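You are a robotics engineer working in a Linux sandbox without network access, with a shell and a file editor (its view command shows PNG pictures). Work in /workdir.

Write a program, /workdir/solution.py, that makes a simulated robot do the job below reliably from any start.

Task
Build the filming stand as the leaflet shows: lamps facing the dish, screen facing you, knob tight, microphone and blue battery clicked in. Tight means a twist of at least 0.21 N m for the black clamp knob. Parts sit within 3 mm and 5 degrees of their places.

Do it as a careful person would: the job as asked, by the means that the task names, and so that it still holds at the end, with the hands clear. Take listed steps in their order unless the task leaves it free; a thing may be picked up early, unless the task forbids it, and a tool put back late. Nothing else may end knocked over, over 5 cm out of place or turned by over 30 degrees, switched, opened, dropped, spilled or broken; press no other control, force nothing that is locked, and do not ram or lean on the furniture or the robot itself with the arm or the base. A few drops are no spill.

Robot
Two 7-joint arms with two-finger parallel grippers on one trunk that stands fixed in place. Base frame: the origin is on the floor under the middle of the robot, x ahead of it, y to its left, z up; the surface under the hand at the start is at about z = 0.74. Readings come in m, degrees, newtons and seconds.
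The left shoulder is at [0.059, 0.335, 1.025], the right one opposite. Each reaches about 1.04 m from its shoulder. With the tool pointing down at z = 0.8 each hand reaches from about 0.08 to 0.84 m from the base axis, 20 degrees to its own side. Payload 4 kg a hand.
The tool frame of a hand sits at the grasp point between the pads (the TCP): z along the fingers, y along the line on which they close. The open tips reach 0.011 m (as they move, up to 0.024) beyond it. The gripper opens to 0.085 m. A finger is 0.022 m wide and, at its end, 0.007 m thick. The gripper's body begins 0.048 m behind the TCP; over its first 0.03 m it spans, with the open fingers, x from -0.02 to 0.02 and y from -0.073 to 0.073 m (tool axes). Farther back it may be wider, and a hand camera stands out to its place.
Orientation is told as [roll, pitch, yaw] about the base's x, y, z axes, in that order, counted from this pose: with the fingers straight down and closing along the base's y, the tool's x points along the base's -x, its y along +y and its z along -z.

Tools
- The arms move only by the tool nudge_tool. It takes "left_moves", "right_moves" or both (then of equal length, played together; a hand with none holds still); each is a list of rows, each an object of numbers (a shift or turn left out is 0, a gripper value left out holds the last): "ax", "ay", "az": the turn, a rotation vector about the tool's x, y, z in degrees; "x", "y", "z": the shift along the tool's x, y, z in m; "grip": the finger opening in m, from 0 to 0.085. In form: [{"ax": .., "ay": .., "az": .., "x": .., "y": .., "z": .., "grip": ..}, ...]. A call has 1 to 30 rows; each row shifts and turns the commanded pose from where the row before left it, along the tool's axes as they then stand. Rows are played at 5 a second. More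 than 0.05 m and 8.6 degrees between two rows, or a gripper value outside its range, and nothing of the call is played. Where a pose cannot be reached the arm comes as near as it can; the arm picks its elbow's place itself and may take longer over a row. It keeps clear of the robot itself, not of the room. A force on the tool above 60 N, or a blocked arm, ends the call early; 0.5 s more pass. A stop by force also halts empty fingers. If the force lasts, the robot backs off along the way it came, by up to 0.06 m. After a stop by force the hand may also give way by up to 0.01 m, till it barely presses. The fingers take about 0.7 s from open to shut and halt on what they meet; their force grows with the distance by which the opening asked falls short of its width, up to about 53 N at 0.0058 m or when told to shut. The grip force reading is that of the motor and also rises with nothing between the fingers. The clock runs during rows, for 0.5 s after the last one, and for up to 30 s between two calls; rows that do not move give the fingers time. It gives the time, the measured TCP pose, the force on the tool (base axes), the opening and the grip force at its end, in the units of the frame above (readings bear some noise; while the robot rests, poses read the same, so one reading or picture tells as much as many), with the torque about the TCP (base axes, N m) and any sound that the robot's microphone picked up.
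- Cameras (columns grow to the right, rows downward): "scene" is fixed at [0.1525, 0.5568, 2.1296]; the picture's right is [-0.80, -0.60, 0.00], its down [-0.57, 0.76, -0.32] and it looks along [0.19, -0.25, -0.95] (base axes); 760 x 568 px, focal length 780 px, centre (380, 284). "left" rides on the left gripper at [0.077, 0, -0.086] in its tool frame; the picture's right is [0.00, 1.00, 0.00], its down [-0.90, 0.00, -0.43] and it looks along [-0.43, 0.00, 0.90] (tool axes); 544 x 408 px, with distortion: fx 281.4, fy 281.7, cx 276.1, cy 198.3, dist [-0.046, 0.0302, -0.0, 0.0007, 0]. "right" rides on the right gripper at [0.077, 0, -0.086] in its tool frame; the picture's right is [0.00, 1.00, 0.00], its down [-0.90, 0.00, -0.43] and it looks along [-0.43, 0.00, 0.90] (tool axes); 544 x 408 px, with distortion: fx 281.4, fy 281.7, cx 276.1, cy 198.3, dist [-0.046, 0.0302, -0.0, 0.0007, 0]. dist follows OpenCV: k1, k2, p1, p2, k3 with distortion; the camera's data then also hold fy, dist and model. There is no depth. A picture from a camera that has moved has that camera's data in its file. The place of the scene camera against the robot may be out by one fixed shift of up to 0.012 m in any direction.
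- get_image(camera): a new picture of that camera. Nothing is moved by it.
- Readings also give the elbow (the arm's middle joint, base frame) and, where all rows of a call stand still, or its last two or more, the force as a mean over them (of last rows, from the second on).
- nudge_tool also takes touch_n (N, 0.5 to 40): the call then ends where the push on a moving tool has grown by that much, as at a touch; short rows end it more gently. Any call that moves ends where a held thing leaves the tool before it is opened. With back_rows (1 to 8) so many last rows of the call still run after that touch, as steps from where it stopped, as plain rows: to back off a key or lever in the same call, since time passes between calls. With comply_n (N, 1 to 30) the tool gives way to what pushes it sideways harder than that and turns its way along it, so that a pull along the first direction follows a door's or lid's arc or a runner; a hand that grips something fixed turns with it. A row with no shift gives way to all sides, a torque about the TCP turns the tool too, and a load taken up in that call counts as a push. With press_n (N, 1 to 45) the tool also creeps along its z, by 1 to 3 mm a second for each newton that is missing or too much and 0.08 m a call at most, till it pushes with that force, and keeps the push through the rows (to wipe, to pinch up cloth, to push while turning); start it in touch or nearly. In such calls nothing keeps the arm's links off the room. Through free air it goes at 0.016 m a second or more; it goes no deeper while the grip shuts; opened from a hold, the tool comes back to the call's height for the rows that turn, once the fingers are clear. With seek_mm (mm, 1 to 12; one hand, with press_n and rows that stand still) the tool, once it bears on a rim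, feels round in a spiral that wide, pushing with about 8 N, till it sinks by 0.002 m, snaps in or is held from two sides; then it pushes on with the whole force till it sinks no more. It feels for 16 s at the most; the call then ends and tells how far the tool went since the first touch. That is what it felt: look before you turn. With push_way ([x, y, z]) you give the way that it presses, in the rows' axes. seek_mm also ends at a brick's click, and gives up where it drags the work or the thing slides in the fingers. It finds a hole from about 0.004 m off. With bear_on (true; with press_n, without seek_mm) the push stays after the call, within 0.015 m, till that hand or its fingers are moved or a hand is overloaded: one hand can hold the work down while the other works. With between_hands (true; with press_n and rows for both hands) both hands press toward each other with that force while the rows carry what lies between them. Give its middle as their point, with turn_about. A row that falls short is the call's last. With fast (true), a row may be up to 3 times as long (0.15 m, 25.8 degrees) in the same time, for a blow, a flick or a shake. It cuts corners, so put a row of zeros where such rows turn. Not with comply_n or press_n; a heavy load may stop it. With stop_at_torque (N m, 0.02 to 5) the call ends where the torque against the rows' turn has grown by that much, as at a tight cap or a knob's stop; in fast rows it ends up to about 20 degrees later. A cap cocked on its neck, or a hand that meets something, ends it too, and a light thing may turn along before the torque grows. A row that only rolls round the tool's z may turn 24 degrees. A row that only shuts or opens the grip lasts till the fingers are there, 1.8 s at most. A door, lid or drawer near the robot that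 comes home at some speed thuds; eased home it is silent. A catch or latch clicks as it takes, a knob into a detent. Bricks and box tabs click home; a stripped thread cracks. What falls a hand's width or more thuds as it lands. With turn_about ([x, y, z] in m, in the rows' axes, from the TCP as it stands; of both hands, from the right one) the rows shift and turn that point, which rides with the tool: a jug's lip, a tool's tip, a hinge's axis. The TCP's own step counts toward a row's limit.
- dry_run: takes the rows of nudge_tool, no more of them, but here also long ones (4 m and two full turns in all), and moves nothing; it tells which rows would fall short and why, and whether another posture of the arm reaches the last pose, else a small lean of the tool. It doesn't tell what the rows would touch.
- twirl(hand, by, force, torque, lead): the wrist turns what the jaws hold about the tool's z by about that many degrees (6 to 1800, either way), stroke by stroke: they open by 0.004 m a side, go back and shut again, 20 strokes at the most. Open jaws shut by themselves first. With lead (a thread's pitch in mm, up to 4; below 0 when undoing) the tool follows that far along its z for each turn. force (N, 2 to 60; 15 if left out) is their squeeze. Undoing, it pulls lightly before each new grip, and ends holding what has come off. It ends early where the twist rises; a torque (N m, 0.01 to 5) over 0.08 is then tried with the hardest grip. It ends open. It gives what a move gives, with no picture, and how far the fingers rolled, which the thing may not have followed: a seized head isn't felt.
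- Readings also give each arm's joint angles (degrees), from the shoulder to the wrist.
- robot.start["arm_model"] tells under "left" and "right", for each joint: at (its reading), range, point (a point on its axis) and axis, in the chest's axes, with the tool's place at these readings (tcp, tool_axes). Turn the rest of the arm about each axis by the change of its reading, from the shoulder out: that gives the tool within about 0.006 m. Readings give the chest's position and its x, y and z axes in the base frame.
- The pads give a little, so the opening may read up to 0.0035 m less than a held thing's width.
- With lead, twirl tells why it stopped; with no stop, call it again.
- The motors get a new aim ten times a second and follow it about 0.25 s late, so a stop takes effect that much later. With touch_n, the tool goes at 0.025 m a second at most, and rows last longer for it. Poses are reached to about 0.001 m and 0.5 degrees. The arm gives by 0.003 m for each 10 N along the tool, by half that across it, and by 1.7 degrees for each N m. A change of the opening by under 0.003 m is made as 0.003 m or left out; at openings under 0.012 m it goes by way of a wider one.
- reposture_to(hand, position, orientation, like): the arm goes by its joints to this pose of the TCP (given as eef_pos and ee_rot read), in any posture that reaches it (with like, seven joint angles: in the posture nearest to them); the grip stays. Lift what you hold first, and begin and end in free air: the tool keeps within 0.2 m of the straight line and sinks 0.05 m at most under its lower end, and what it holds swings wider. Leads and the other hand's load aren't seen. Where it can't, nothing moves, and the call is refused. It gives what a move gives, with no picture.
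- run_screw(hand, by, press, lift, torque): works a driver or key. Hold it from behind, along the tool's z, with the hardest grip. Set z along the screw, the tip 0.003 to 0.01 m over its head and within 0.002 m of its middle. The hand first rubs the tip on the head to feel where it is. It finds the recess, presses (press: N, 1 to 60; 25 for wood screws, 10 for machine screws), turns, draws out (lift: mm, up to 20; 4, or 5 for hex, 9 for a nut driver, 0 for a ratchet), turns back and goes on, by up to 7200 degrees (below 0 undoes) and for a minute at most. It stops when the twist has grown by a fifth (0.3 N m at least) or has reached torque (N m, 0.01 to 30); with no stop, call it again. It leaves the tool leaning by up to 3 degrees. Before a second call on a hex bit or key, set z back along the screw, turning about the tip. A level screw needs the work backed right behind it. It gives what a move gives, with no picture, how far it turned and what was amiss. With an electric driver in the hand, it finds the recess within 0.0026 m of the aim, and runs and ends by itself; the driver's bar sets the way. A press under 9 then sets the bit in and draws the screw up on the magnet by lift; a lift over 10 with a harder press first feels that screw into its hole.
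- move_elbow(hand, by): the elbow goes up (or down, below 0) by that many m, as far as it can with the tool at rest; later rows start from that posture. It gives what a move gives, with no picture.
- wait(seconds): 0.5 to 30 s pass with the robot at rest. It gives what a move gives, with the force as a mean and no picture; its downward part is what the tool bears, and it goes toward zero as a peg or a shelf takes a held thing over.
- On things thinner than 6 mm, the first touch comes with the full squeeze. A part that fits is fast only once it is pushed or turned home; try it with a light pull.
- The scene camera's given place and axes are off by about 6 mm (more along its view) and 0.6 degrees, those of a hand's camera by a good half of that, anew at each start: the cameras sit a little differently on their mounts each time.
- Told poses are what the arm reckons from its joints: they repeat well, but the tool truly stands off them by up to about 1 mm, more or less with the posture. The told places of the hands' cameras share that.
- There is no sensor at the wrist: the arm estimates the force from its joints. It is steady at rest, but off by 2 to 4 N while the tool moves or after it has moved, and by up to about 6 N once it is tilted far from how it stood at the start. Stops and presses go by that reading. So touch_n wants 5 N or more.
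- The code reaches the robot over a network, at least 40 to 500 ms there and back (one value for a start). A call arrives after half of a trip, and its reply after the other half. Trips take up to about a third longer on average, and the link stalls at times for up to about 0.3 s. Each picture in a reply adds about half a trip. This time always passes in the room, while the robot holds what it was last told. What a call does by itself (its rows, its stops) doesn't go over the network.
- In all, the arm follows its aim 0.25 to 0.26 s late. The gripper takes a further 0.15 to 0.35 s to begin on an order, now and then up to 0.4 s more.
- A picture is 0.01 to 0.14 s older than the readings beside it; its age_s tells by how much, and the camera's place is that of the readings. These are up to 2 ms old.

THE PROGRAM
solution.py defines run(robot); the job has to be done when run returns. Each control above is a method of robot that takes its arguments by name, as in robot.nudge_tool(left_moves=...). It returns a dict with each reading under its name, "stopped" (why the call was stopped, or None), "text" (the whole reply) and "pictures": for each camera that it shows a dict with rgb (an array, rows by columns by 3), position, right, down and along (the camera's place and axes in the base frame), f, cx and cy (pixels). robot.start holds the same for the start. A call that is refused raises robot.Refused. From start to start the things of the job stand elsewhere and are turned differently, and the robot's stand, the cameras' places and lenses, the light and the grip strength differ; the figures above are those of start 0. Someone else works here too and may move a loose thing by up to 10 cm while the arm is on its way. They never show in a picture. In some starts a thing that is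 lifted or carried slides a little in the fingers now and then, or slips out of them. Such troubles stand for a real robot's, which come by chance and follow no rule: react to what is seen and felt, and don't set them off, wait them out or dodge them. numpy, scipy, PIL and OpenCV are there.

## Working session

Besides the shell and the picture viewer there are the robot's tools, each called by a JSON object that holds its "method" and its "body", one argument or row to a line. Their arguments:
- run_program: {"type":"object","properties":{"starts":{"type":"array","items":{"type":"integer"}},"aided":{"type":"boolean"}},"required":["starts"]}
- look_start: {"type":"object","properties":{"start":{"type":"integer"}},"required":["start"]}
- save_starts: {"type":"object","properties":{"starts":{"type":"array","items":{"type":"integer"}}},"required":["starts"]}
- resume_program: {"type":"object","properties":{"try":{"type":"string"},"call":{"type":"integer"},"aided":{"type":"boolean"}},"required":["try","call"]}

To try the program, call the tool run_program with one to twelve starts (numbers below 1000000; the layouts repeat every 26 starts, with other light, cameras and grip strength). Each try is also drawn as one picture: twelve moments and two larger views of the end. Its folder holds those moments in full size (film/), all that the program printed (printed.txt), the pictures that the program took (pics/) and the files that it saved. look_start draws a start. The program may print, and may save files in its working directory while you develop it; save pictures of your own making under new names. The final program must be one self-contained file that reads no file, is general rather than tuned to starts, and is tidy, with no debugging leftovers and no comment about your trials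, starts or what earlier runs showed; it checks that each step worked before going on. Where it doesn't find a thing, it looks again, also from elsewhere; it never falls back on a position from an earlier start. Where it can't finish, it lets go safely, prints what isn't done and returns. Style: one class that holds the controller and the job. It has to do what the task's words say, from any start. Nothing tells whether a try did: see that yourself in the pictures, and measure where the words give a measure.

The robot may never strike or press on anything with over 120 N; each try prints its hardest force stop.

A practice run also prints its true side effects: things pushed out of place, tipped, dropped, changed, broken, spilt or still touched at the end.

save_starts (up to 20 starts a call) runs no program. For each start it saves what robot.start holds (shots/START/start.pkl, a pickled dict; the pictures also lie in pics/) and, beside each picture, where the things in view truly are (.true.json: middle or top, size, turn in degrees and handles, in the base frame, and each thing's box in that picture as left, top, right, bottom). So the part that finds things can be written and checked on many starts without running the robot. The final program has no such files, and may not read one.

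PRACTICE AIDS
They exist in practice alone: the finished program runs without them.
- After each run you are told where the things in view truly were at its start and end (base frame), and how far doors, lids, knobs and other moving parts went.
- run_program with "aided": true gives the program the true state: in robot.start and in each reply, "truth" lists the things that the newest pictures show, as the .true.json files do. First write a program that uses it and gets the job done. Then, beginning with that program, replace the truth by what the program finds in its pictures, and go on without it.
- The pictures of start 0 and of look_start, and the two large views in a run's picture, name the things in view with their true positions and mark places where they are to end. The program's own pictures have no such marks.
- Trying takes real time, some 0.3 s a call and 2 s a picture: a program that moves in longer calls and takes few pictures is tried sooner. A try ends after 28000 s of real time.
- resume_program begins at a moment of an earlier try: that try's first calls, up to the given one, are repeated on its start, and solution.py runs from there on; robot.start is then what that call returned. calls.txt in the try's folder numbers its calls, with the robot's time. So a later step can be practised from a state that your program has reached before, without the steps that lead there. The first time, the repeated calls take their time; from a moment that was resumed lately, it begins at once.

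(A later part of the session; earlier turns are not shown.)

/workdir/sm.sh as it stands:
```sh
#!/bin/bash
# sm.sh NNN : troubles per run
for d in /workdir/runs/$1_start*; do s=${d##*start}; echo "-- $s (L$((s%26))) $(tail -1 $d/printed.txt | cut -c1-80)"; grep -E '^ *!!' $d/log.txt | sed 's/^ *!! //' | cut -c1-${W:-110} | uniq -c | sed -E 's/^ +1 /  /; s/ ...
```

{"method": "run_program", "body": {
  "starts": [105,107,109,111,112,114,116,118,120,122,124,126]
}}

```text
start 105: the program ran to its end; ended at 1580 s after 698 calls; force stops 0; side effects: none; picture: runs/022_start105/film.png
truly, at the start (base frame, m): camera stand base middle [0.433, 0.077, 0.772], turned 7.0 degrees; small tasting dish middle [0.347, 0.257, 0.763], turned 82.0 degrees; white reflector card middle [0.519, 0.468, 0.79], turned -94.0 degrees; blue monitor middle [0.508, 0.314, 0.807], turned -94.0 degrees; white power bank middle [0.681, 0.346, 0.75], turned 89.0 degrees; square column middle [0.6, 0.493, 0.843], turned -94.0 degrees; red boom middle [0.437, 0.429, 0.766], turned -175.0 degrees; small black camera middle [0.442, -0.183, 0.773], turned 171.0 degrees; orange windshield middle [0.504, -0.41, 0.762], turned 34.0 degrees; lamp stalk middle [0.595, 0.408, 0.795], turned -94.0 degrees; grey lamp head middle [0.33, -0.17, 0.775], turned -5.0 degrees; yellow lamp battery middle [0.479, -0.048, 0.746], turned 1.0 degrees; lamp diffuser middle [0.593, -0.13, 0.781], turned -90.0 degrees; lamp stalk middle [0.591, 0.348, 0.795], turned -94.0 degrees; grey lamp head middle [0.364, -0.23, 0.775], turned 162.0 degrees; yellow lamp battery middle [0.62, -0.193, 0.77], turned -105.0 degrees
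truly, at the end (base frame, m): camera stand base middle [0.434, 0.102, 0.772], turned -90.0 degrees; small tasting dish middle [0.404, 0.102, 0.768], turned 5.0 degrees; white reflector card middle [0.46, 0.101, 0.795], turned -90.0 degrees; blue monitor middle [0.506, 0.179, 0.812], turned -90.0 degrees; white power bank middle [0.505, 0.024, 0.797], turned -90.0 degrees; square column middle [0.503, 0.101, 0.848], turned -90.0 degrees; red boom middle [0.47, 0.102, 0.917], turned -90.0 degrees; small black camera middle [0.402, 0.102, 0.929], turned 90.0 degrees; orange windshield middle [0.548, 0.101, 0.973], turned 111.0 degrees; lamp stalk middle [0.403, 0.002, 0.8], turned -90.0 degrees; grey lamp head middle [0.404, 0.198, 0.85], turned 0.0 degrees; yellow lamp battery middle [0.404, 0.001, 0.873], turned -1.0 degrees; lamp diffuser middle [0.404, 0.186, 0.86], turned 0.0 degrees; grey lamp head middle [0.404, 0.006, 0.85], turned 179.0 degrees; yellow lamp battery middle [0.404, 0.203, 0.873], turned 180.0 degrees; lamp diffuser middle [0.403, 0.018, 0.86], turned -1.0 degrees
microphone: reposture_to was refused: it found no way there; nothing moved
reposture_to was refused: it found no way there; nothing moved
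reposture_to was refused: it found no way there; nothing moved
blue battery: the right hand did not arrive: it fell short
The filming stand is built.
troubles=5 calls=698 t=1580 real=1890 cpu=114

start 107: the program ran to its end; ended at 790 s after 427 calls; force stops 0; side effects: fr left tipped; fr base on the floor; fr left on the floor; fr dish on the floor; fr card on the floor; fr monitor on the floor; picture: runs/022_start107/film.png
truly, at the start (base frame, m): camera stand base middle [0.668, 0.08, 0.772], turned -90.0 degrees; small tasting dish middle [0.487, 0.265, 0.763], turned -64.0 degrees; white reflector card middle [0.668, 0.465, 0.79], turned -90.0 degrees; blue monitor middle [0.668, 0.31, 0.807], turned -90.0 degrees; white power bank middle [0.802, 0.561, 0.782], turned -31.0 degrees; square column middle [0.748, 0.495, 0.843], turned -90.0 degrees; red boom middle [0.582, 0.437, 0.766], turned -14.0 degrees; small black camera middle [0.615, -0.449, 0.76], turned 156.0 degrees; orange windshield middle [0.565, -0.455, 0.759], turned -169.0 degrees; lamp stalk middle [0.748, 0.41, 0.795], turned -90.0 degrees; grey lamp head middle [0.552, -0.104, 0.775], turned -128.0 degrees; yellow lamp battery middle [0.783, -0.408, 0.76], turned -58.0 degrees; lamp diffuser middle [0.734, -0.134, 0.781], turned -86.0 degrees; lamp stalk middle [0.748, 0.35, 0.795], turned -90.0 degrees; grey lamp head middle [0.449, -0.292, 0.77], turned -118.0 degrees; yellow lamp battery middle [0.487, -0.185, 0.77], turned -149.0 degrees
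truly, at the end (base frame, m): small tasting dish middle [0.32, -0.073, 0.013], turned 178.0 degrees; white power bank middle [0.42, 0.134, 0.028], turned 9.0 degrees; square column middle [0.197, -0.38, 0.011], turned 67.0 degrees; red boom middle [0.505, 0.188, 0.756], turned -178.0 degrees; small black camera middle [0.62, -0.461, 0.76], turned 161.0 degrees; orange windshield middle [0.57, -0.46, 0.759], turned -162.0 degrees; lamp stalk middle [0.543, 0.299, 0.785], turned 0.0 degrees; grey lamp head middle [0.558, -0.192, 0.768], turned -147.0 degrees; yellow lamp battery middle [0.786, -0.419, 0.76], turned -62.0 degrees; lamp diffuser middle [0.708, -0.153, 0.781], turned -79.0 degrees; yellow lamp battery middle [0.459, -0.216, 0.756], turned -138.0 degrees; lamp diffuser middle [0.726, -0.241, 0.781], turned -79.0 degrees; black clamp knob middle [-0.132, -0.724, 0.014], turned -122.0 degrees; blue camera battery middle [0.511, -0.305, 0.755], turned 113.0 degrees; microphone middle [0.691, -0.251, 0.759], turned -112.0 degrees; beige board middle [0.62, -0.273, 0.754], turned -79.0 degrees
right stalk: the stalk does not sit in the hand as it should
right stalk: the stalk slipped out of the left hand
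right stalk: the right hand did not arrive: stopped in row 4 (right hand): the held thing left the tool; the c
the stalk slipped out of the left hand
right stalk: the right hand met something on its way down to the stalk
gave up on the right stalk
Not done: right stalk, left lamp, right lamp, left diffuser, right diffuser, left lamp battery, right lamp bat
troubles=10 calls=427 t=790 real=1036 cpu=155

start 109: the program ran to its end; ended at 1875 s after 806 calls; force stops 0; side effects: none; picture: runs/022_start109/film.png
truly, at the start (base frame, m): camera stand base middle [0.572, 0.072, 0.772], turned -92.0 degrees; small tasting dish middle [0.458, 0.259, 0.763], turned 65.0 degrees; white reflector card middle [0.568, 0.465, 0.79], turned -90.0 degrees; blue monitor middle [0.568, 0.31, 0.807], turned -90.0 degrees; white power bank middle [0.648, 0.275, 0.792], turned -90.0 degrees; square column middle [0.648, 0.495, 0.843], turned -90.0 degrees; red boom middle [0.466, 0.42, 0.766], turned -23.0 degrees; small black camera middle [0.352, -0.414, 0.766], turned -158.0 degrees; orange windshield middle [0.651, -0.288, 0.768], turned 170.0 degrees; lamp stalk middle [0.648, 0.41, 0.795], turned -90.0 degrees; grey lamp head middle [0.396, -0.127, 0.775], turned -179.0 degrees; yellow lamp battery middle [0.496, -0.428, 0.755], turned -95.0 degrees; lamp diffuser middle [0.636, -0.133, 0.781], turned -89.0 degrees; lamp stalk middle [0.648, 0.35, 0.795], turned -90.0 degrees; grey lamp head middle [0.582, -0.364, 0.775], turned -118.0 degrees; yellow lamp battery middle [0.593, -0.236, 0.77], turned -44.0 degrees
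truly, at the end (base frame, m): camera stand base middle [0.579, 0.095, 0.772], turned -91.0 degrees; small tasting dish middle [0.549, 0.095, 0.768], turned 136.0 degrees; white reflector card middle [0.605, 0.094, 0.795], turned 89.0 degrees; blue monitor middle [0.653, 0.171, 0.812], turned -92.0 degrees; white power bank middle [0.649, 0.015, 0.797], turned -91.0 degrees; square column middle [0.648, 0.093, 0.848], turned -91.0 degrees; red boom middle [0.615, 0.093, 0.917], turned -91.0 degrees; small black camera middle [0.548, 0.094, 0.929], turned 89.0 degrees; orange windshield middle [0.694, 0.092, 0.973], turned 50.0 degrees; grey lamp head middle [0.551, 0.192, 0.85], turned -1.0 degrees; yellow lamp battery middle [0.547, -0.006, 0.873], turned -1.0 degrees; lamp diffuser middle [0.551, 0.179, 0.86], turned -1.0 degrees; grey lamp head middle [0.547, -0.001, 0.85], turned 178.0 degrees; yellow lamp battery middle [0.552, 0.197, 0.873], turned 178.0 degrees; lamp diffuser middle [0.547, 0.011, 0.86], turned -2.0 degrees; black clamp knob middle [0.648, 0.092, 0.943], turned 23.0 degrees
reflector card: the base is not where it was
boom: the boom slipped out of the left hand
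windshield: the right hand did not get hold of the windshield
windshield: the windshield does not sit in the hand as it should
blue battery: the blue battery did not click
gave up on the blue battery
Not done: blue battery
troubles=13 calls=806 t=1875 real=2168 cpu=107

start 111: the program ran to its end; ended at 1952 s after 778 calls; force stops 0; side effects: none; picture: runs/022_start111/film.png
truly, at the start (base frame, m): camera stand base middle [0.647, 0.043, 0.772], turned -90.0 degrees; small tasting dish middle [0.49, 0.232, 0.763], turned -94.0 degrees; white reflector card middle [0.668, 0.415, 0.79], turned -90.0 degrees; blue monitor middle [0.668, 0.26, 0.807], turned -90.0 degrees; white power bank middle [0.748, 0.225, 0.792], turned -90.0 degrees; square column middle [0.748, 0.445, 0.843], turned -90.0 degrees; red boom middle [0.542, 0.467, 0.766], turned 83.0 degrees; small black camera middle [0.617, -0.415, 0.774], turned -155.0 degrees; orange windshield middle [0.695, -0.438, 0.768], turned 19.0 degrees; lamp stalk middle [0.748, 0.36, 0.795], turned -90.0 degrees; grey lamp head middle [0.614, -0.207, 0.775], turned 101.0 degrees; yellow lamp battery middle [0.762, -0.301, 0.77], turned 78.0 degrees; lamp diffuser middle [0.735, -0.195, 0.781], turned -90.0 degrees; lamp stalk middle [0.748, 0.3, 0.795], turned -90.0 degrees; grey lamp head middle [0.477, -0.307, 0.775], turned 107.0 degrees; yellow lamp battery middle [0.779, -0.349, 0.77], turned 69.0 degrees
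truly, at the end (base frame, m): camera stand base middle [0.547, 0.027, 0.772], turned -90.0 degrees; small tasting dish middle [0.518, 0.027, 0.768], turned -166.0 degrees; white reflector card middle [0.575, 0.027, 0.795], turned -90.0 degrees; blue monitor middle [0.619, 0.105, 0.812], turned -90.0 degrees; white power bank middle [0.619, -0.051, 0.797], turned -90.0 degrees; square column middle [0.617, 0.027, 0.848], turned 180.0 degrees; red boom middle [0.583, 0.027, 0.917], turned -90.0 degrees; small black camera middle [0.516, 0.028, 0.929], turned -90.0 degrees; orange windshield middle [0.662, 0.026, 0.973], turned -28.0 degrees; grey lamp head middle [0.517, -0.069, 0.85], turned 180.0 degrees; yellow lamp battery middle [0.518, 0.129, 0.873], turned -180.0 degrees; lamp diffuser middle [0.517, -0.057, 0.86], turned 180.0 degrees; grey lamp head middle [0.518, 0.124, 0.85], turned 0.0 degrees; yellow lamp battery middle [0.517, -0.074, 0.873], turned -1.0 degrees; lamp diffuser middle [0.518, 0.112, 0.86], turned 0.0 degrees; black clamp knob middle [0.616, 0.027, 0.943], turned 76.0 degrees
column: reposture_to was refused: it found no way there; nothing moved
column: reposture_to was refused: it found no way there; nothing moved
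blue battery: the right hand did not get hold of the blue battery
blue battery: the right hand met something on its way down to the blue battery
blue battery: the right hand met something on its way down to the blue battery
gave up on the blue battery
Not done: blue battery
troubles=11 calls=778 t=1952 real=2103 cpu=156

start 112: the program ran to its end; ended at 1480 s after 709 calls; force stops 0; side effects: none; picture: runs/022_start112/film.png
truly, at the start (base frame, m): camera stand base middle [0.567, -0.02, 0.772], turned -95.0 degrees; small tasting dish middle [0.424, 0.214, 0.763], turned 165.0 degrees; white reflector card middle [0.61, 0.365, 0.79], turned -91.0 degrees; blue monitor middle [0.608, 0.21, 0.807], turned -91.0 degrees; white power bank middle [0.751, 0.259, 0.782], turned 94.0 degrees; square column middle [0.69, 0.394, 0.843], turned -91.0 degrees; red boom middle [0.514, 0.323, 0.766], turned 179.0 degrees; small black camera middle [0.528, -0.333, 0.773], turned -75.0 degrees; orange windshield middle [0.641, -0.403, 0.768], turned -107.0 degrees; lamp stalk middle [0.689, 0.309, 0.795], turned -91.0 degrees; grey lamp head middle [0.562, -0.205, 0.775], turned 176.0 degrees; yellow lamp battery middle [0.417, -0.155, 0.76], turned 71.0 degrees; lamp diffuser middle [0.693, -0.23, 0.781], turned -90.0 degrees; lamp stalk middle [0.688, 0.249, 0.795], turned -91.0 degrees; grey lamp head middle [0.615, -0.528, 0.758], turned -13.0 degrees; yellow lamp battery middle [0.72, -0.533, 0.746], turned 170.0 degrees
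truly, at the end (base frame, m): camera stand base middle [0.526, -0.011, 0.772], turned -91.0 degrees; small tasting dish middle [0.496, -0.011, 0.768], turned 92.0 degrees; white reflector card middle [0.554, -0.011, 0.795], turned -91.0 degrees; blue monitor middle [0.598, 0.066, 0.812], turned -91.0 degrees; white power bank middle [0.597, -0.09, 0.797], turned 89.0 degrees; square column middle [0.595, -0.012, 0.848], turned -91.0 degrees; red boom middle [0.562, -0.011, 0.917], turned -91.0 degrees; small black camera middle [0.495, -0.011, 0.929], turned -91.0 degrees; orange windshield middle [0.64, -0.012, 0.973], turned -109.0 degrees; grey lamp head middle [0.496, 0.086, 0.85], turned -1.0 degrees; yellow lamp battery middle [0.496, 0.09, 0.873], turned -1.0 degrees; lamp diffuser middle [0.495, -0.095, 0.86], turned 0.0 degrees; grey lamp head middle [0.495, -0.107, 0.85], turned 180.0 degrees; yellow lamp battery middle [0.495, -0.112, 0.873], turned -180.0 degrees; lamp diffuser middle [0.496, 0.074, 0.86], turned -1.0 degrees; black clamp knob middle [0.594, -0.012, 0.943], turned -124.0 degrees
windshield: the windshield is not as it was
blue battery: the blue battery slipped out of the right hand
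blue battery: the blue battery did not click
blue battery: the blue battery did not click
blue battery: the blue battery did not click
gave up on the blue battery
Not done: blue battery
troubles=10 calls=709 t=1480 real=1846 cpu=97

start 114: the program ran to its end; ended at 1483 s after 622 calls; force stops 0; side effects: none; picture: runs/022_start114/film.png
truly, at the start (base frame, m): camera stand base middle [0.505, -0.007, 0.772], turned 171.0 degrees; small tasting dish middle [0.423, 0.19, 0.763], turned -90.0 degrees; white reflector card middle [0.568, 0.365, 0.79], turned -90.0 degrees; blue monitor middle [0.568, 0.21, 0.807], turned -90.0 degrees; white power bank middle [0.498, 0.178, 0.792], turned 0.0 degrees; square column middle [0.648, 0.395, 0.843], turned -90.0 degrees; red boom middle [0.473, 0.323, 0.766], turned -180.0 degrees; small black camera middle [0.43, -0.307, 0.773], turned -147.0 degrees; orange windshield middle [0.622, -0.493, 0.768], turned 72.0 degrees; lamp stalk middle [0.648, 0.31, 0.795], turned -90.0 degrees; grey lamp head middle [0.724, -0.29, 0.771], turned 35.0 degrees; yellow lamp battery middle [0.444, -0.477, 0.77], turned 57.0 degrees; lamp diffuser middle [0.655, -0.243, 0.781], turned -92.0 degrees; lamp stalk middle [0.648, 0.25, 0.795], turned -90.0 degrees; grey lamp head middle [0.552, -0.278, 0.775], turned -19.0 degrees; yellow lamp battery middle [0.468, -0.19, 0.77], turned -17.0 degrees
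truly, at the end (base frame, m): camera stand base middle [0.504, -0.025, 0.772], turned -90.0 degrees; small tasting dish middle [0.474, -0.026, 0.768], turned -93.0 degrees; white reflector card middle [0.528, -0.026, 0.795], turned 90.0 degrees; blue monitor middle [0.575, 0.053, 0.812], turned -90.0 degrees; white power bank middle [0.576, -0.103, 0.797], turned 90.0 degrees; square column middle [0.573, -0.025, 0.848], turned -90.0 degrees; red boom middle [0.54, -0.026, 0.917], turned -90.0 degrees; small black camera middle [0.473, -0.026, 0.929], turned -90.0 degrees; orange windshield middle [0.618, -0.025, 0.973], turned 80.0 degrees; grey lamp head middle [0.474, -0.122, 0.85], turned -180.0 degrees; yellow lamp battery middle [0.472, 0.076, 0.873], turned -179.0 degrees; lamp diffuser middle [0.474, -0.11, 0.86], turned -180.0 degrees; lamp stalk middle [0.473, 0.074, 0.8], turned -90.0 degrees; grey lamp head middle [0.472, 0.071, 0.85], turned 1.0 degrees; yellow lamp battery middle [0.474, -0.127, 0.873], turned 180.0 degrees; lamp diffuser middle [0.473, 0.058, 0.86], turned -179.0 degrees
reflector card: the right hand did not arrive: it fell short
the right hand did not arrive: it fell short
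The filming stand is built.
troubles=3 calls=622 t=1483 real=1774 cpu=91

start 116: the program ran to its end; ended at 1166 s after 540 calls; force stops 0; side effects: none; picture: runs/022_start116/film.png
truly, at the start (base frame, m): camera stand base middle [0.55, 0.032, 0.772], turned -88.0 degrees; small tasting dish middle [0.373, 0.168, 0.759], turned 24.0 degrees; white reflector card middle [0.568, 0.415, 0.79], turned -90.0 degrees; blue monitor middle [0.568, 0.26, 0.807], turned -90.0 degrees; white power bank middle [0.473, 0.221, 0.792], turned 86.0 degrees; square column middle [0.648, 0.445, 0.843], turned -90.0 degrees; red boom middle [0.492, 0.359, 0.766], turned -7.0 degrees; small black camera middle [0.492, -0.284, 0.773], turned 124.0 degrees; orange windshield middle [0.575, -0.482, 0.756], turned 16.0 degrees; lamp stalk middle [0.648, 0.36, 0.795], turned -90.0 degrees; grey lamp head middle [0.725, -0.389, 0.758], turned -74.0 degrees; yellow lamp battery middle [0.588, -0.2, 0.77], turned 104.0 degrees; lamp diffuser middle [0.643, -0.18, 0.781], turned -90.0 degrees; lamp stalk middle [0.648, 0.3, 0.795], turned -90.0 degrees; grey lamp head middle [0.355, -0.099, 0.765], turned -116.0 degrees; yellow lamp battery middle [0.397, -0.227, 0.77], turned -38.0 degrees
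truly, at the end (base frame, m): camera stand base middle [0.55, 0.032, 0.772], turned -88.0 degrees; small tasting dish middle [0.52, 0.031, 0.768], turned -43.0 degrees; white reflector card middle [0.574, 0.033, 0.795], turned -88.0 degrees; blue monitor middle [0.619, 0.112, 0.812], turned -88.0 degrees; white power bank middle [0.625, -0.044, 0.797], turned 92.0 degrees; square column middle [0.619, 0.034, 0.848], turned -88.0 degrees; red boom middle [0.586, 0.032, 0.917], turned -88.0 degrees; small black camera middle [0.518, 0.03, 0.929], turned 92.0 degrees; orange windshield middle [0.665, 0.035, 0.973], turned 110.0 degrees; grey lamp head middle [0.524, -0.066, 0.85], turned -178.0 degrees; yellow lamp battery middle [0.517, 0.132, 0.873], turned -179.0 degrees; lamp diffuser middle [0.524, -0.054, 0.86], turned -178.0 degrees; grey lamp head middle [0.517, 0.127, 0.85], turned 2.0 degrees; yellow lamp battery middle [0.525, -0.071, 0.873], turned -179.0 degrees; lamp diffuser middle [0.517, 0.115, 0.86], turned -178.0 degrees; black clamp knob middle [0.619, 0.033, 0.943], turned -3.0 degrees
The filming stand is built.
troubles=1 calls=540 t=1166 real=1574 cpu=141

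start 118: the program ran to its end; ended at 1514 s after 602 calls; force stops 0; side effects: none; picture: runs/022_start118/film.png
truly, at the start (base frame, m): camera stand base middle [0.592, 0.133, 0.772], turned -173.0 degrees; small tasting dish middle [0.406, 0.316, 0.759], turned 13.0 degrees; white reflector card middle [0.607, 0.509, 0.79], turned -88.0 degrees; blue monitor middle [0.614, 0.354, 0.807], turned -88.0 degrees; white power bank middle [0.529, 0.298, 0.792], turned -87.0 degrees; square column middle [0.686, 0.542, 0.843], turned -88.0 degrees; red boom middle [0.477, 0.473, 0.766], turned -94.0 degrees; small black camera middle [0.463, -0.063, 0.773], turned -88.0 degrees; orange windshield middle [0.553, -0.207, 0.768], turned 144.0 degrees; lamp stalk middle [0.689, 0.457, 0.795], turned -88.0 degrees; grey lamp head middle [0.52, -0.124, 0.775], turned -91.0 degrees; yellow lamp battery middle [0.779, -0.065, 0.746], turned 92.0 degrees; lamp diffuser middle [0.693, -0.08, 0.781], turned -90.0 degrees; lamp stalk middle [0.692, 0.397, 0.795], turned -88.0 degrees; grey lamp head middle [0.465, -0.362, 0.771], turned 132.0 degrees; yellow lamp battery middle [0.456, -0.18, 0.77], turned -13.0 degrees
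truly, at the end (base frame, m): camera stand base middle [0.522, 0.127, 0.772], turned -90.0 degrees; small tasting dish middle [0.491, 0.126, 0.768], turned -109.0 degrees; white reflector card middle [0.548, 0.126, 0.795], turned -90.0 degrees; blue monitor middle [0.594, 0.205, 0.812], turned -90.0 degrees; white power bank middle [0.593, 0.048, 0.797], turned -90.0 degrees; square column middle [0.591, 0.126, 0.848], turned -90.0 degrees; red boom middle [0.558, 0.127, 0.917], turned -90.0 degrees; small black camera middle [0.49, 0.127, 0.929], turned -90.0 degrees; orange windshield middle [0.636, 0.126, 0.973], turned -88.0 degrees; lamp stalk middle [0.491, 0.027, 0.8], turned -91.0 degrees; grey lamp head middle [0.491, 0.223, 0.85], turned -1.0 degrees; yellow lamp battery middle [0.492, 0.025, 0.873], turned -1.0 degrees; lamp diffuser middle [0.493, 0.042, 0.86], turned 178.0 degrees; grey lamp head middle [0.492, 0.03, 0.85], turned 178.0 degrees; yellow lamp battery middle [0.491, 0.228, 0.873], turned -1.0 degrees; lamp diffuser middle [0.491, 0.21, 0.86], turned 179.0 degrees
windshield: the windshield slipped out of the left hand
The filming stand is built.
troubles=2 calls=602 t=1514 real=1776 cpu=91

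start 120: the program ran to its end; ended at 1367 s after 628 calls; force stops 0; side effects: none; picture: runs/022_start120/film.png
truly, at the start (base frame, m): camera stand base middle [0.477, 0.117, 0.772], turned -4.0 degrees; small tasting dish middle [0.449, 0.292, 0.763], turned -19.0 degrees; white reflector card middle [0.51, 0.485, 0.79], turned -91.0 degrees; blue monitor middle [0.507, 0.33, 0.807], turned -91.0 degrees; white power bank middle [0.587, 0.293, 0.792], turned -91.0 degrees; square column middle [0.59, 0.513, 0.843], turned -91.0 degrees; red boom middle [0.414, 0.444, 0.766], turned 179.0 degrees; small black camera middle [0.529, -0.33, 0.773], turned 111.0 degrees; orange windshield middle [0.42, -0.36, 0.758], turned 82.0 degrees; lamp stalk middle [0.589, 0.428, 0.795], turned -91.0 degrees; grey lamp head middle [0.356, -0.103, 0.775], turned -13.0 degrees; yellow lamp battery middle [0.34, -0.042, 0.77], turned -161.0 degrees; lamp diffuser middle [0.593, -0.08, 0.781], turned -90.0 degrees; lamp stalk middle [0.588, 0.368, 0.795], turned -91.0 degrees; grey lamp head middle [0.361, -0.251, 0.775], turned 30.0 degrees; yellow lamp battery middle [0.351, -0.317, 0.77], turned 101.0 degrees
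truly, at the end (base frame, m): camera stand base middle [0.476, 0.116, 0.772], turned -90.0 degrees; small tasting dish middle [0.446, 0.116, 0.768], turned -66.0 degrees; white reflector card middle [0.5, 0.116, 0.795], turned -90.0 degrees; blue monitor middle [0.548, 0.194, 0.812], turned -90.0 degrees; white power bank middle [0.548, 0.038, 0.797], turned -90.0 degrees; square column middle [0.545, 0.116, 0.848], turned -90.0 degrees; red boom middle [0.512, 0.116, 0.917], turned -90.0 degrees; small black camera middle [0.444, 0.116, 0.929], turned 90.0 degrees; orange windshield middle [0.591, 0.115, 0.973], turned -134.0 degrees; grey lamp head middle [0.446, 0.212, 0.85], turned 1.0 degrees; yellow lamp battery middle [0.446, 0.217, 0.873], turned -179.0 degrees; lamp diffuser middle [0.447, 0.2, 0.86], turned 1.0 degrees; lamp stalk middle [0.446, 0.216, 0.8], turned -89.0 degrees; grey lamp head middle [0.446, 0.019, 0.85], turned 179.0 degrees; yellow lamp battery middle [0.446, 0.014, 0.873], turned -1.0 degrees; lamp diffuser middle [0.446, 0.032, 0.86], turned -1.0 degrees
right lamp battery: the left hand did not arrive: it fell short
boom: the boom is not as it was
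windshield: the windshield slipped out of the right hand
The filming stand is built.
troubles=4 calls=628 t=1367 real=1661 cpu=96

start 122: the program ran to its end; ended at 1452 s after 694 calls; force stops 0; side effects: none; picture: runs/022_start122/film.png
truly, at the start (base frame, m): camera stand base middle [0.618, 0.032, 0.772], turned -92.0 degrees; small tasting dish middle [0.439, 0.187, 0.763], turned 162.0 degrees; white reflector card middle [0.618, 0.415, 0.79], turned -90.0 degrees; blue monitor middle [0.618, 0.26, 0.807], turned -90.0 degrees; white power bank middle [0.808, 0.299, 0.75], turned -95.0 degrees; square column middle [0.698, 0.445, 0.843], turned -90.0 degrees; red boom middle [0.502, 0.462, 0.766], turned 154.0 degrees; small black camera middle [0.585, -0.5, 0.76], turned 157.0 degrees; orange windshield middle [0.443, -0.198, 0.768], turned -165.0 degrees; lamp stalk middle [0.698, 0.36, 0.795], turned -90.0 degrees; grey lamp head middle [0.413, -0.101, 0.771], turned -43.0 degrees; yellow lamp battery middle [0.471, -0.355, 0.77], turned 67.0 degrees; lamp diffuser middle [0.693, -0.18, 0.781], turned -90.0 degrees; lamp stalk middle [0.698, 0.3, 0.795], turned -90.0 degrees; grey lamp head middle [0.772, -0.466, 0.758], turned -112.0 degrees; yellow lamp battery middle [0.45, -0.28, 0.77], turned 98.0 degrees
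truly, at the end (base frame, m): camera stand base middle [0.549, 0.026, 0.772], turned -90.0 degrees; small tasting dish middle [0.519, 0.026, 0.768], turned 91.0 degrees; white reflector card middle [0.575, 0.026, 0.795], turned -90.0 degrees; blue monitor middle [0.621, 0.104, 0.812], turned -91.0 degrees; white power bank middle [0.621, -0.052, 0.797], turned 90.0 degrees; square column middle [0.618, 0.026, 0.848], turned -90.0 degrees; red boom middle [0.585, 0.027, 0.917], turned -91.0 degrees; small black camera middle [0.518, 0.027, 0.929], turned -91.0 degrees; orange windshield middle [0.663, 0.026, 0.973], turned -69.0 degrees; grey lamp head middle [0.52, 0.123, 0.85], turned -1.0 degrees; yellow lamp battery middle [0.518, -0.075, 0.873], turned 0.0 degrees; lamp diffuser middle [0.52, 0.111, 0.86], turned 179.0 degrees; grey lamp head middle [0.518, -0.07, 0.85], turned 179.0 degrees; yellow lamp battery middle [0.52, 0.128, 0.873], turned 179.0 degrees; lamp diffuser middle [0.518, -0.058, 0.86], turned -1.0 degrees; black clamp knob middle [0.617, 0.026, 0.943], turned 3.0 degrees
blue battery: the blue battery did not click
blue battery: the blue battery did not click
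blue battery: the blue battery did not click
blue battery: the blue battery did not click
blue battery: the blue battery did not click
gave up on the blue battery
Not done: blue battery
troubles=9 calls=694 t=1452 real=1834 cpu=90

start 124: the program ran to its end; ended at 1693 s after 725 calls; force stops 0; side effects: none; picture: runs/022_start124/film.png
truly, at the start (base frame, m): camera stand base middle [0.58, 0.133, 0.772], turned -89.0 degrees; small tasting dish middle [0.415, 0.334, 0.76], turned -150.0 degrees; white reflector card middle [0.618, 0.515, 0.79], turned -90.0 degrees; blue monitor middle [0.618, 0.36, 0.807], turned -90.0 degrees; white power bank middle [0.762, 0.389, 0.782], turned -86.0 degrees; square column middle [0.698, 0.545, 0.843], turned -90.0 degrees; red boom middle [0.539, 0.431, 0.766], turned 9.0 degrees; small black camera middle [0.57, -0.107, 0.773], turned -106.0 degrees; orange windshield middle [0.486, -0.039, 0.768], turned -53.0 degrees; lamp stalk middle [0.698, 0.46, 0.795], turned -90.0 degrees; grey lamp head middle [0.487, -0.113, 0.775], turned 2.0 degrees; yellow lamp battery middle [0.452, -0.185, 0.77], turned -179.0 degrees; lamp diffuser middle [0.702, -0.078, 0.781], turned -89.0 degrees; lamp stalk middle [0.698, 0.4, 0.795], turned -90.0 degrees; grey lamp head middle [0.765, -0.13, 0.773], turned 138.0 degrees; yellow lamp battery middle [0.651, -0.377, 0.746], turned 17.0 degrees
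truly, at the end (base frame, m): camera stand base middle [0.551, 0.117, 0.772], turned -91.0 degrees; small tasting dish middle [0.522, 0.117, 0.768], turned 86.0 degrees; white reflector card middle [0.579, 0.116, 0.795], turned 89.0 degrees; blue monitor middle [0.624, 0.194, 0.812], turned -91.0 degrees; white power bank middle [0.622, 0.038, 0.797], turned -91.0 degrees; square column middle [0.621, 0.116, 0.848], turned -91.0 degrees; red boom middle [0.588, 0.116, 0.917], turned -91.0 degrees; small black camera middle [0.521, 0.116, 0.929], turned -91.0 degrees; orange windshield middle [0.667, 0.115, 0.973], turned -100.0 degrees; grey lamp head middle [0.523, 0.214, 0.85], turned -1.0 degrees; yellow lamp battery middle [0.523, 0.219, 0.873], turned 179.0 degrees; lamp diffuser middle [0.52, 0.033, 0.86], turned 179.0 degrees; grey lamp head middle [0.52, 0.021, 0.85], turned 179.0 degrees; yellow lamp battery middle [0.52, 0.015, 0.873], turned 180.0 degrees; lamp diffuser middle [0.523, 0.201, 0.86], turned 179.0 degrees; black clamp knob middle [0.62, 0.115, 0.943], turned -164.0 degrees
reflector card: the base is not where it was
blue battery: the blue battery did not click
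blue battery: the blue battery did not click
blue battery: the blue battery did not click
blue battery: the blue battery did not click
gave up on the blue battery
Not done: blue battery
troubles=10 calls=725 t=1693 real=2028 cpu=94

start 126: the program ran to its end; ended at 321 s after 171 calls; force stops 0; side effects: none; picture: runs/022_start126/film.png
truly, at the start (base frame, m): camera stand base middle [0.474, 0.074, 0.772], turned 164.0 degrees; small tasting dish middle [0.345, 0.269, 0.763], turned -123.0 degrees; white reflector card middle [0.518, 0.465, 0.79], turned -90.0 degrees; blue monitor middle [0.518, 0.31, 0.807], turned -90.0 degrees; white power bank middle [0.598, 0.275, 0.792], turned -90.0 degrees; square column middle [0.598, 0.495, 0.843], turned -90.0 degrees; red boom middle [0.458, 0.357, 0.766], turned -176.0 degrees; small black camera middle [0.59, -0.377, 0.773], turned 140.0 degrees; orange windshield middle [0.548, -0.232, 0.768], turned -131.0 degrees; lamp stalk middle [0.598, 0.41, 0.795], turned -90.0 degrees; grey lamp head middle [0.342, -0.116, 0.775], turned -46.0 degrees; yellow lamp battery middle [0.638, -0.122, 0.77], turned -165.0 degrees; lamp diffuser middle [0.593, -0.13, 0.781], turned -90.0 degrees; lamp stalk middle [0.598, 0.35, 0.795], turned -90.0 degrees; grey lamp head middle [0.366, -0.384, 0.775], turned 42.0 degrees; yellow lamp battery middle [0.472, -0.171, 0.77], turned -116.0 degrees
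truly, at the end (base frame, m): camera stand base middle [0.472, 0.081, 0.772], turned -90.0 degrees; small tasting dish middle [0.345, 0.269, 0.763], turned -123.0 degrees; white reflector card middle [0.395, -0.14, 0.78], turned 90.0 degrees; blue monitor middle [0.518, 0.31, 0.807], turned -90.0 degrees; white power bank middle [0.598, 0.275, 0.792], turned -90.0 degrees; square column middle [0.598, 0.495, 0.843], turned -90.0 degrees; red boom middle [0.458, 0.357, 0.766], turned -176.0 degrees; small black camera middle [0.59, -0.377, 0.773], turned 140.0 degrees; orange windshield middle [0.548, -0.232, 0.768], turned -131.0 degrees; lamp stalk middle [0.598, 0.41, 0.795], turned -90.0 degrees; grey lamp head middle [0.342, -0.116, 0.775], turned -46.0 degrees; yellow lamp battery middle [0.638, -0.122, 0.77], turned -165.0 degrees; lamp diffuser middle [0.593, -0.13, 0.781], turned -90.0 degrees; lamp stalk middle [0.598, 0.35, 0.795], turned -90.0 degrees; grey lamp head middle [0.366, -0.384, 0.775], turned 42.0 degrees; yellow lamp battery middle [0.49, -0.147, 0.77], turned -65.0 degrees
reflector card: the left hand did not arrive: it fell short
the left hand did not arrive: it fell short
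the card slipped out of the left hand
reflector card: the right hand did not arrive: it fell short
the right hand did not arrive: it fell short
the right hand did not arrive: it fell short
Not done: reflector card, dish, monitor, power bank, left stalk, right stalk, left lamp, right lamp, left diff
troubles=12 calls=171 t=321 real=539 cpu=53
```

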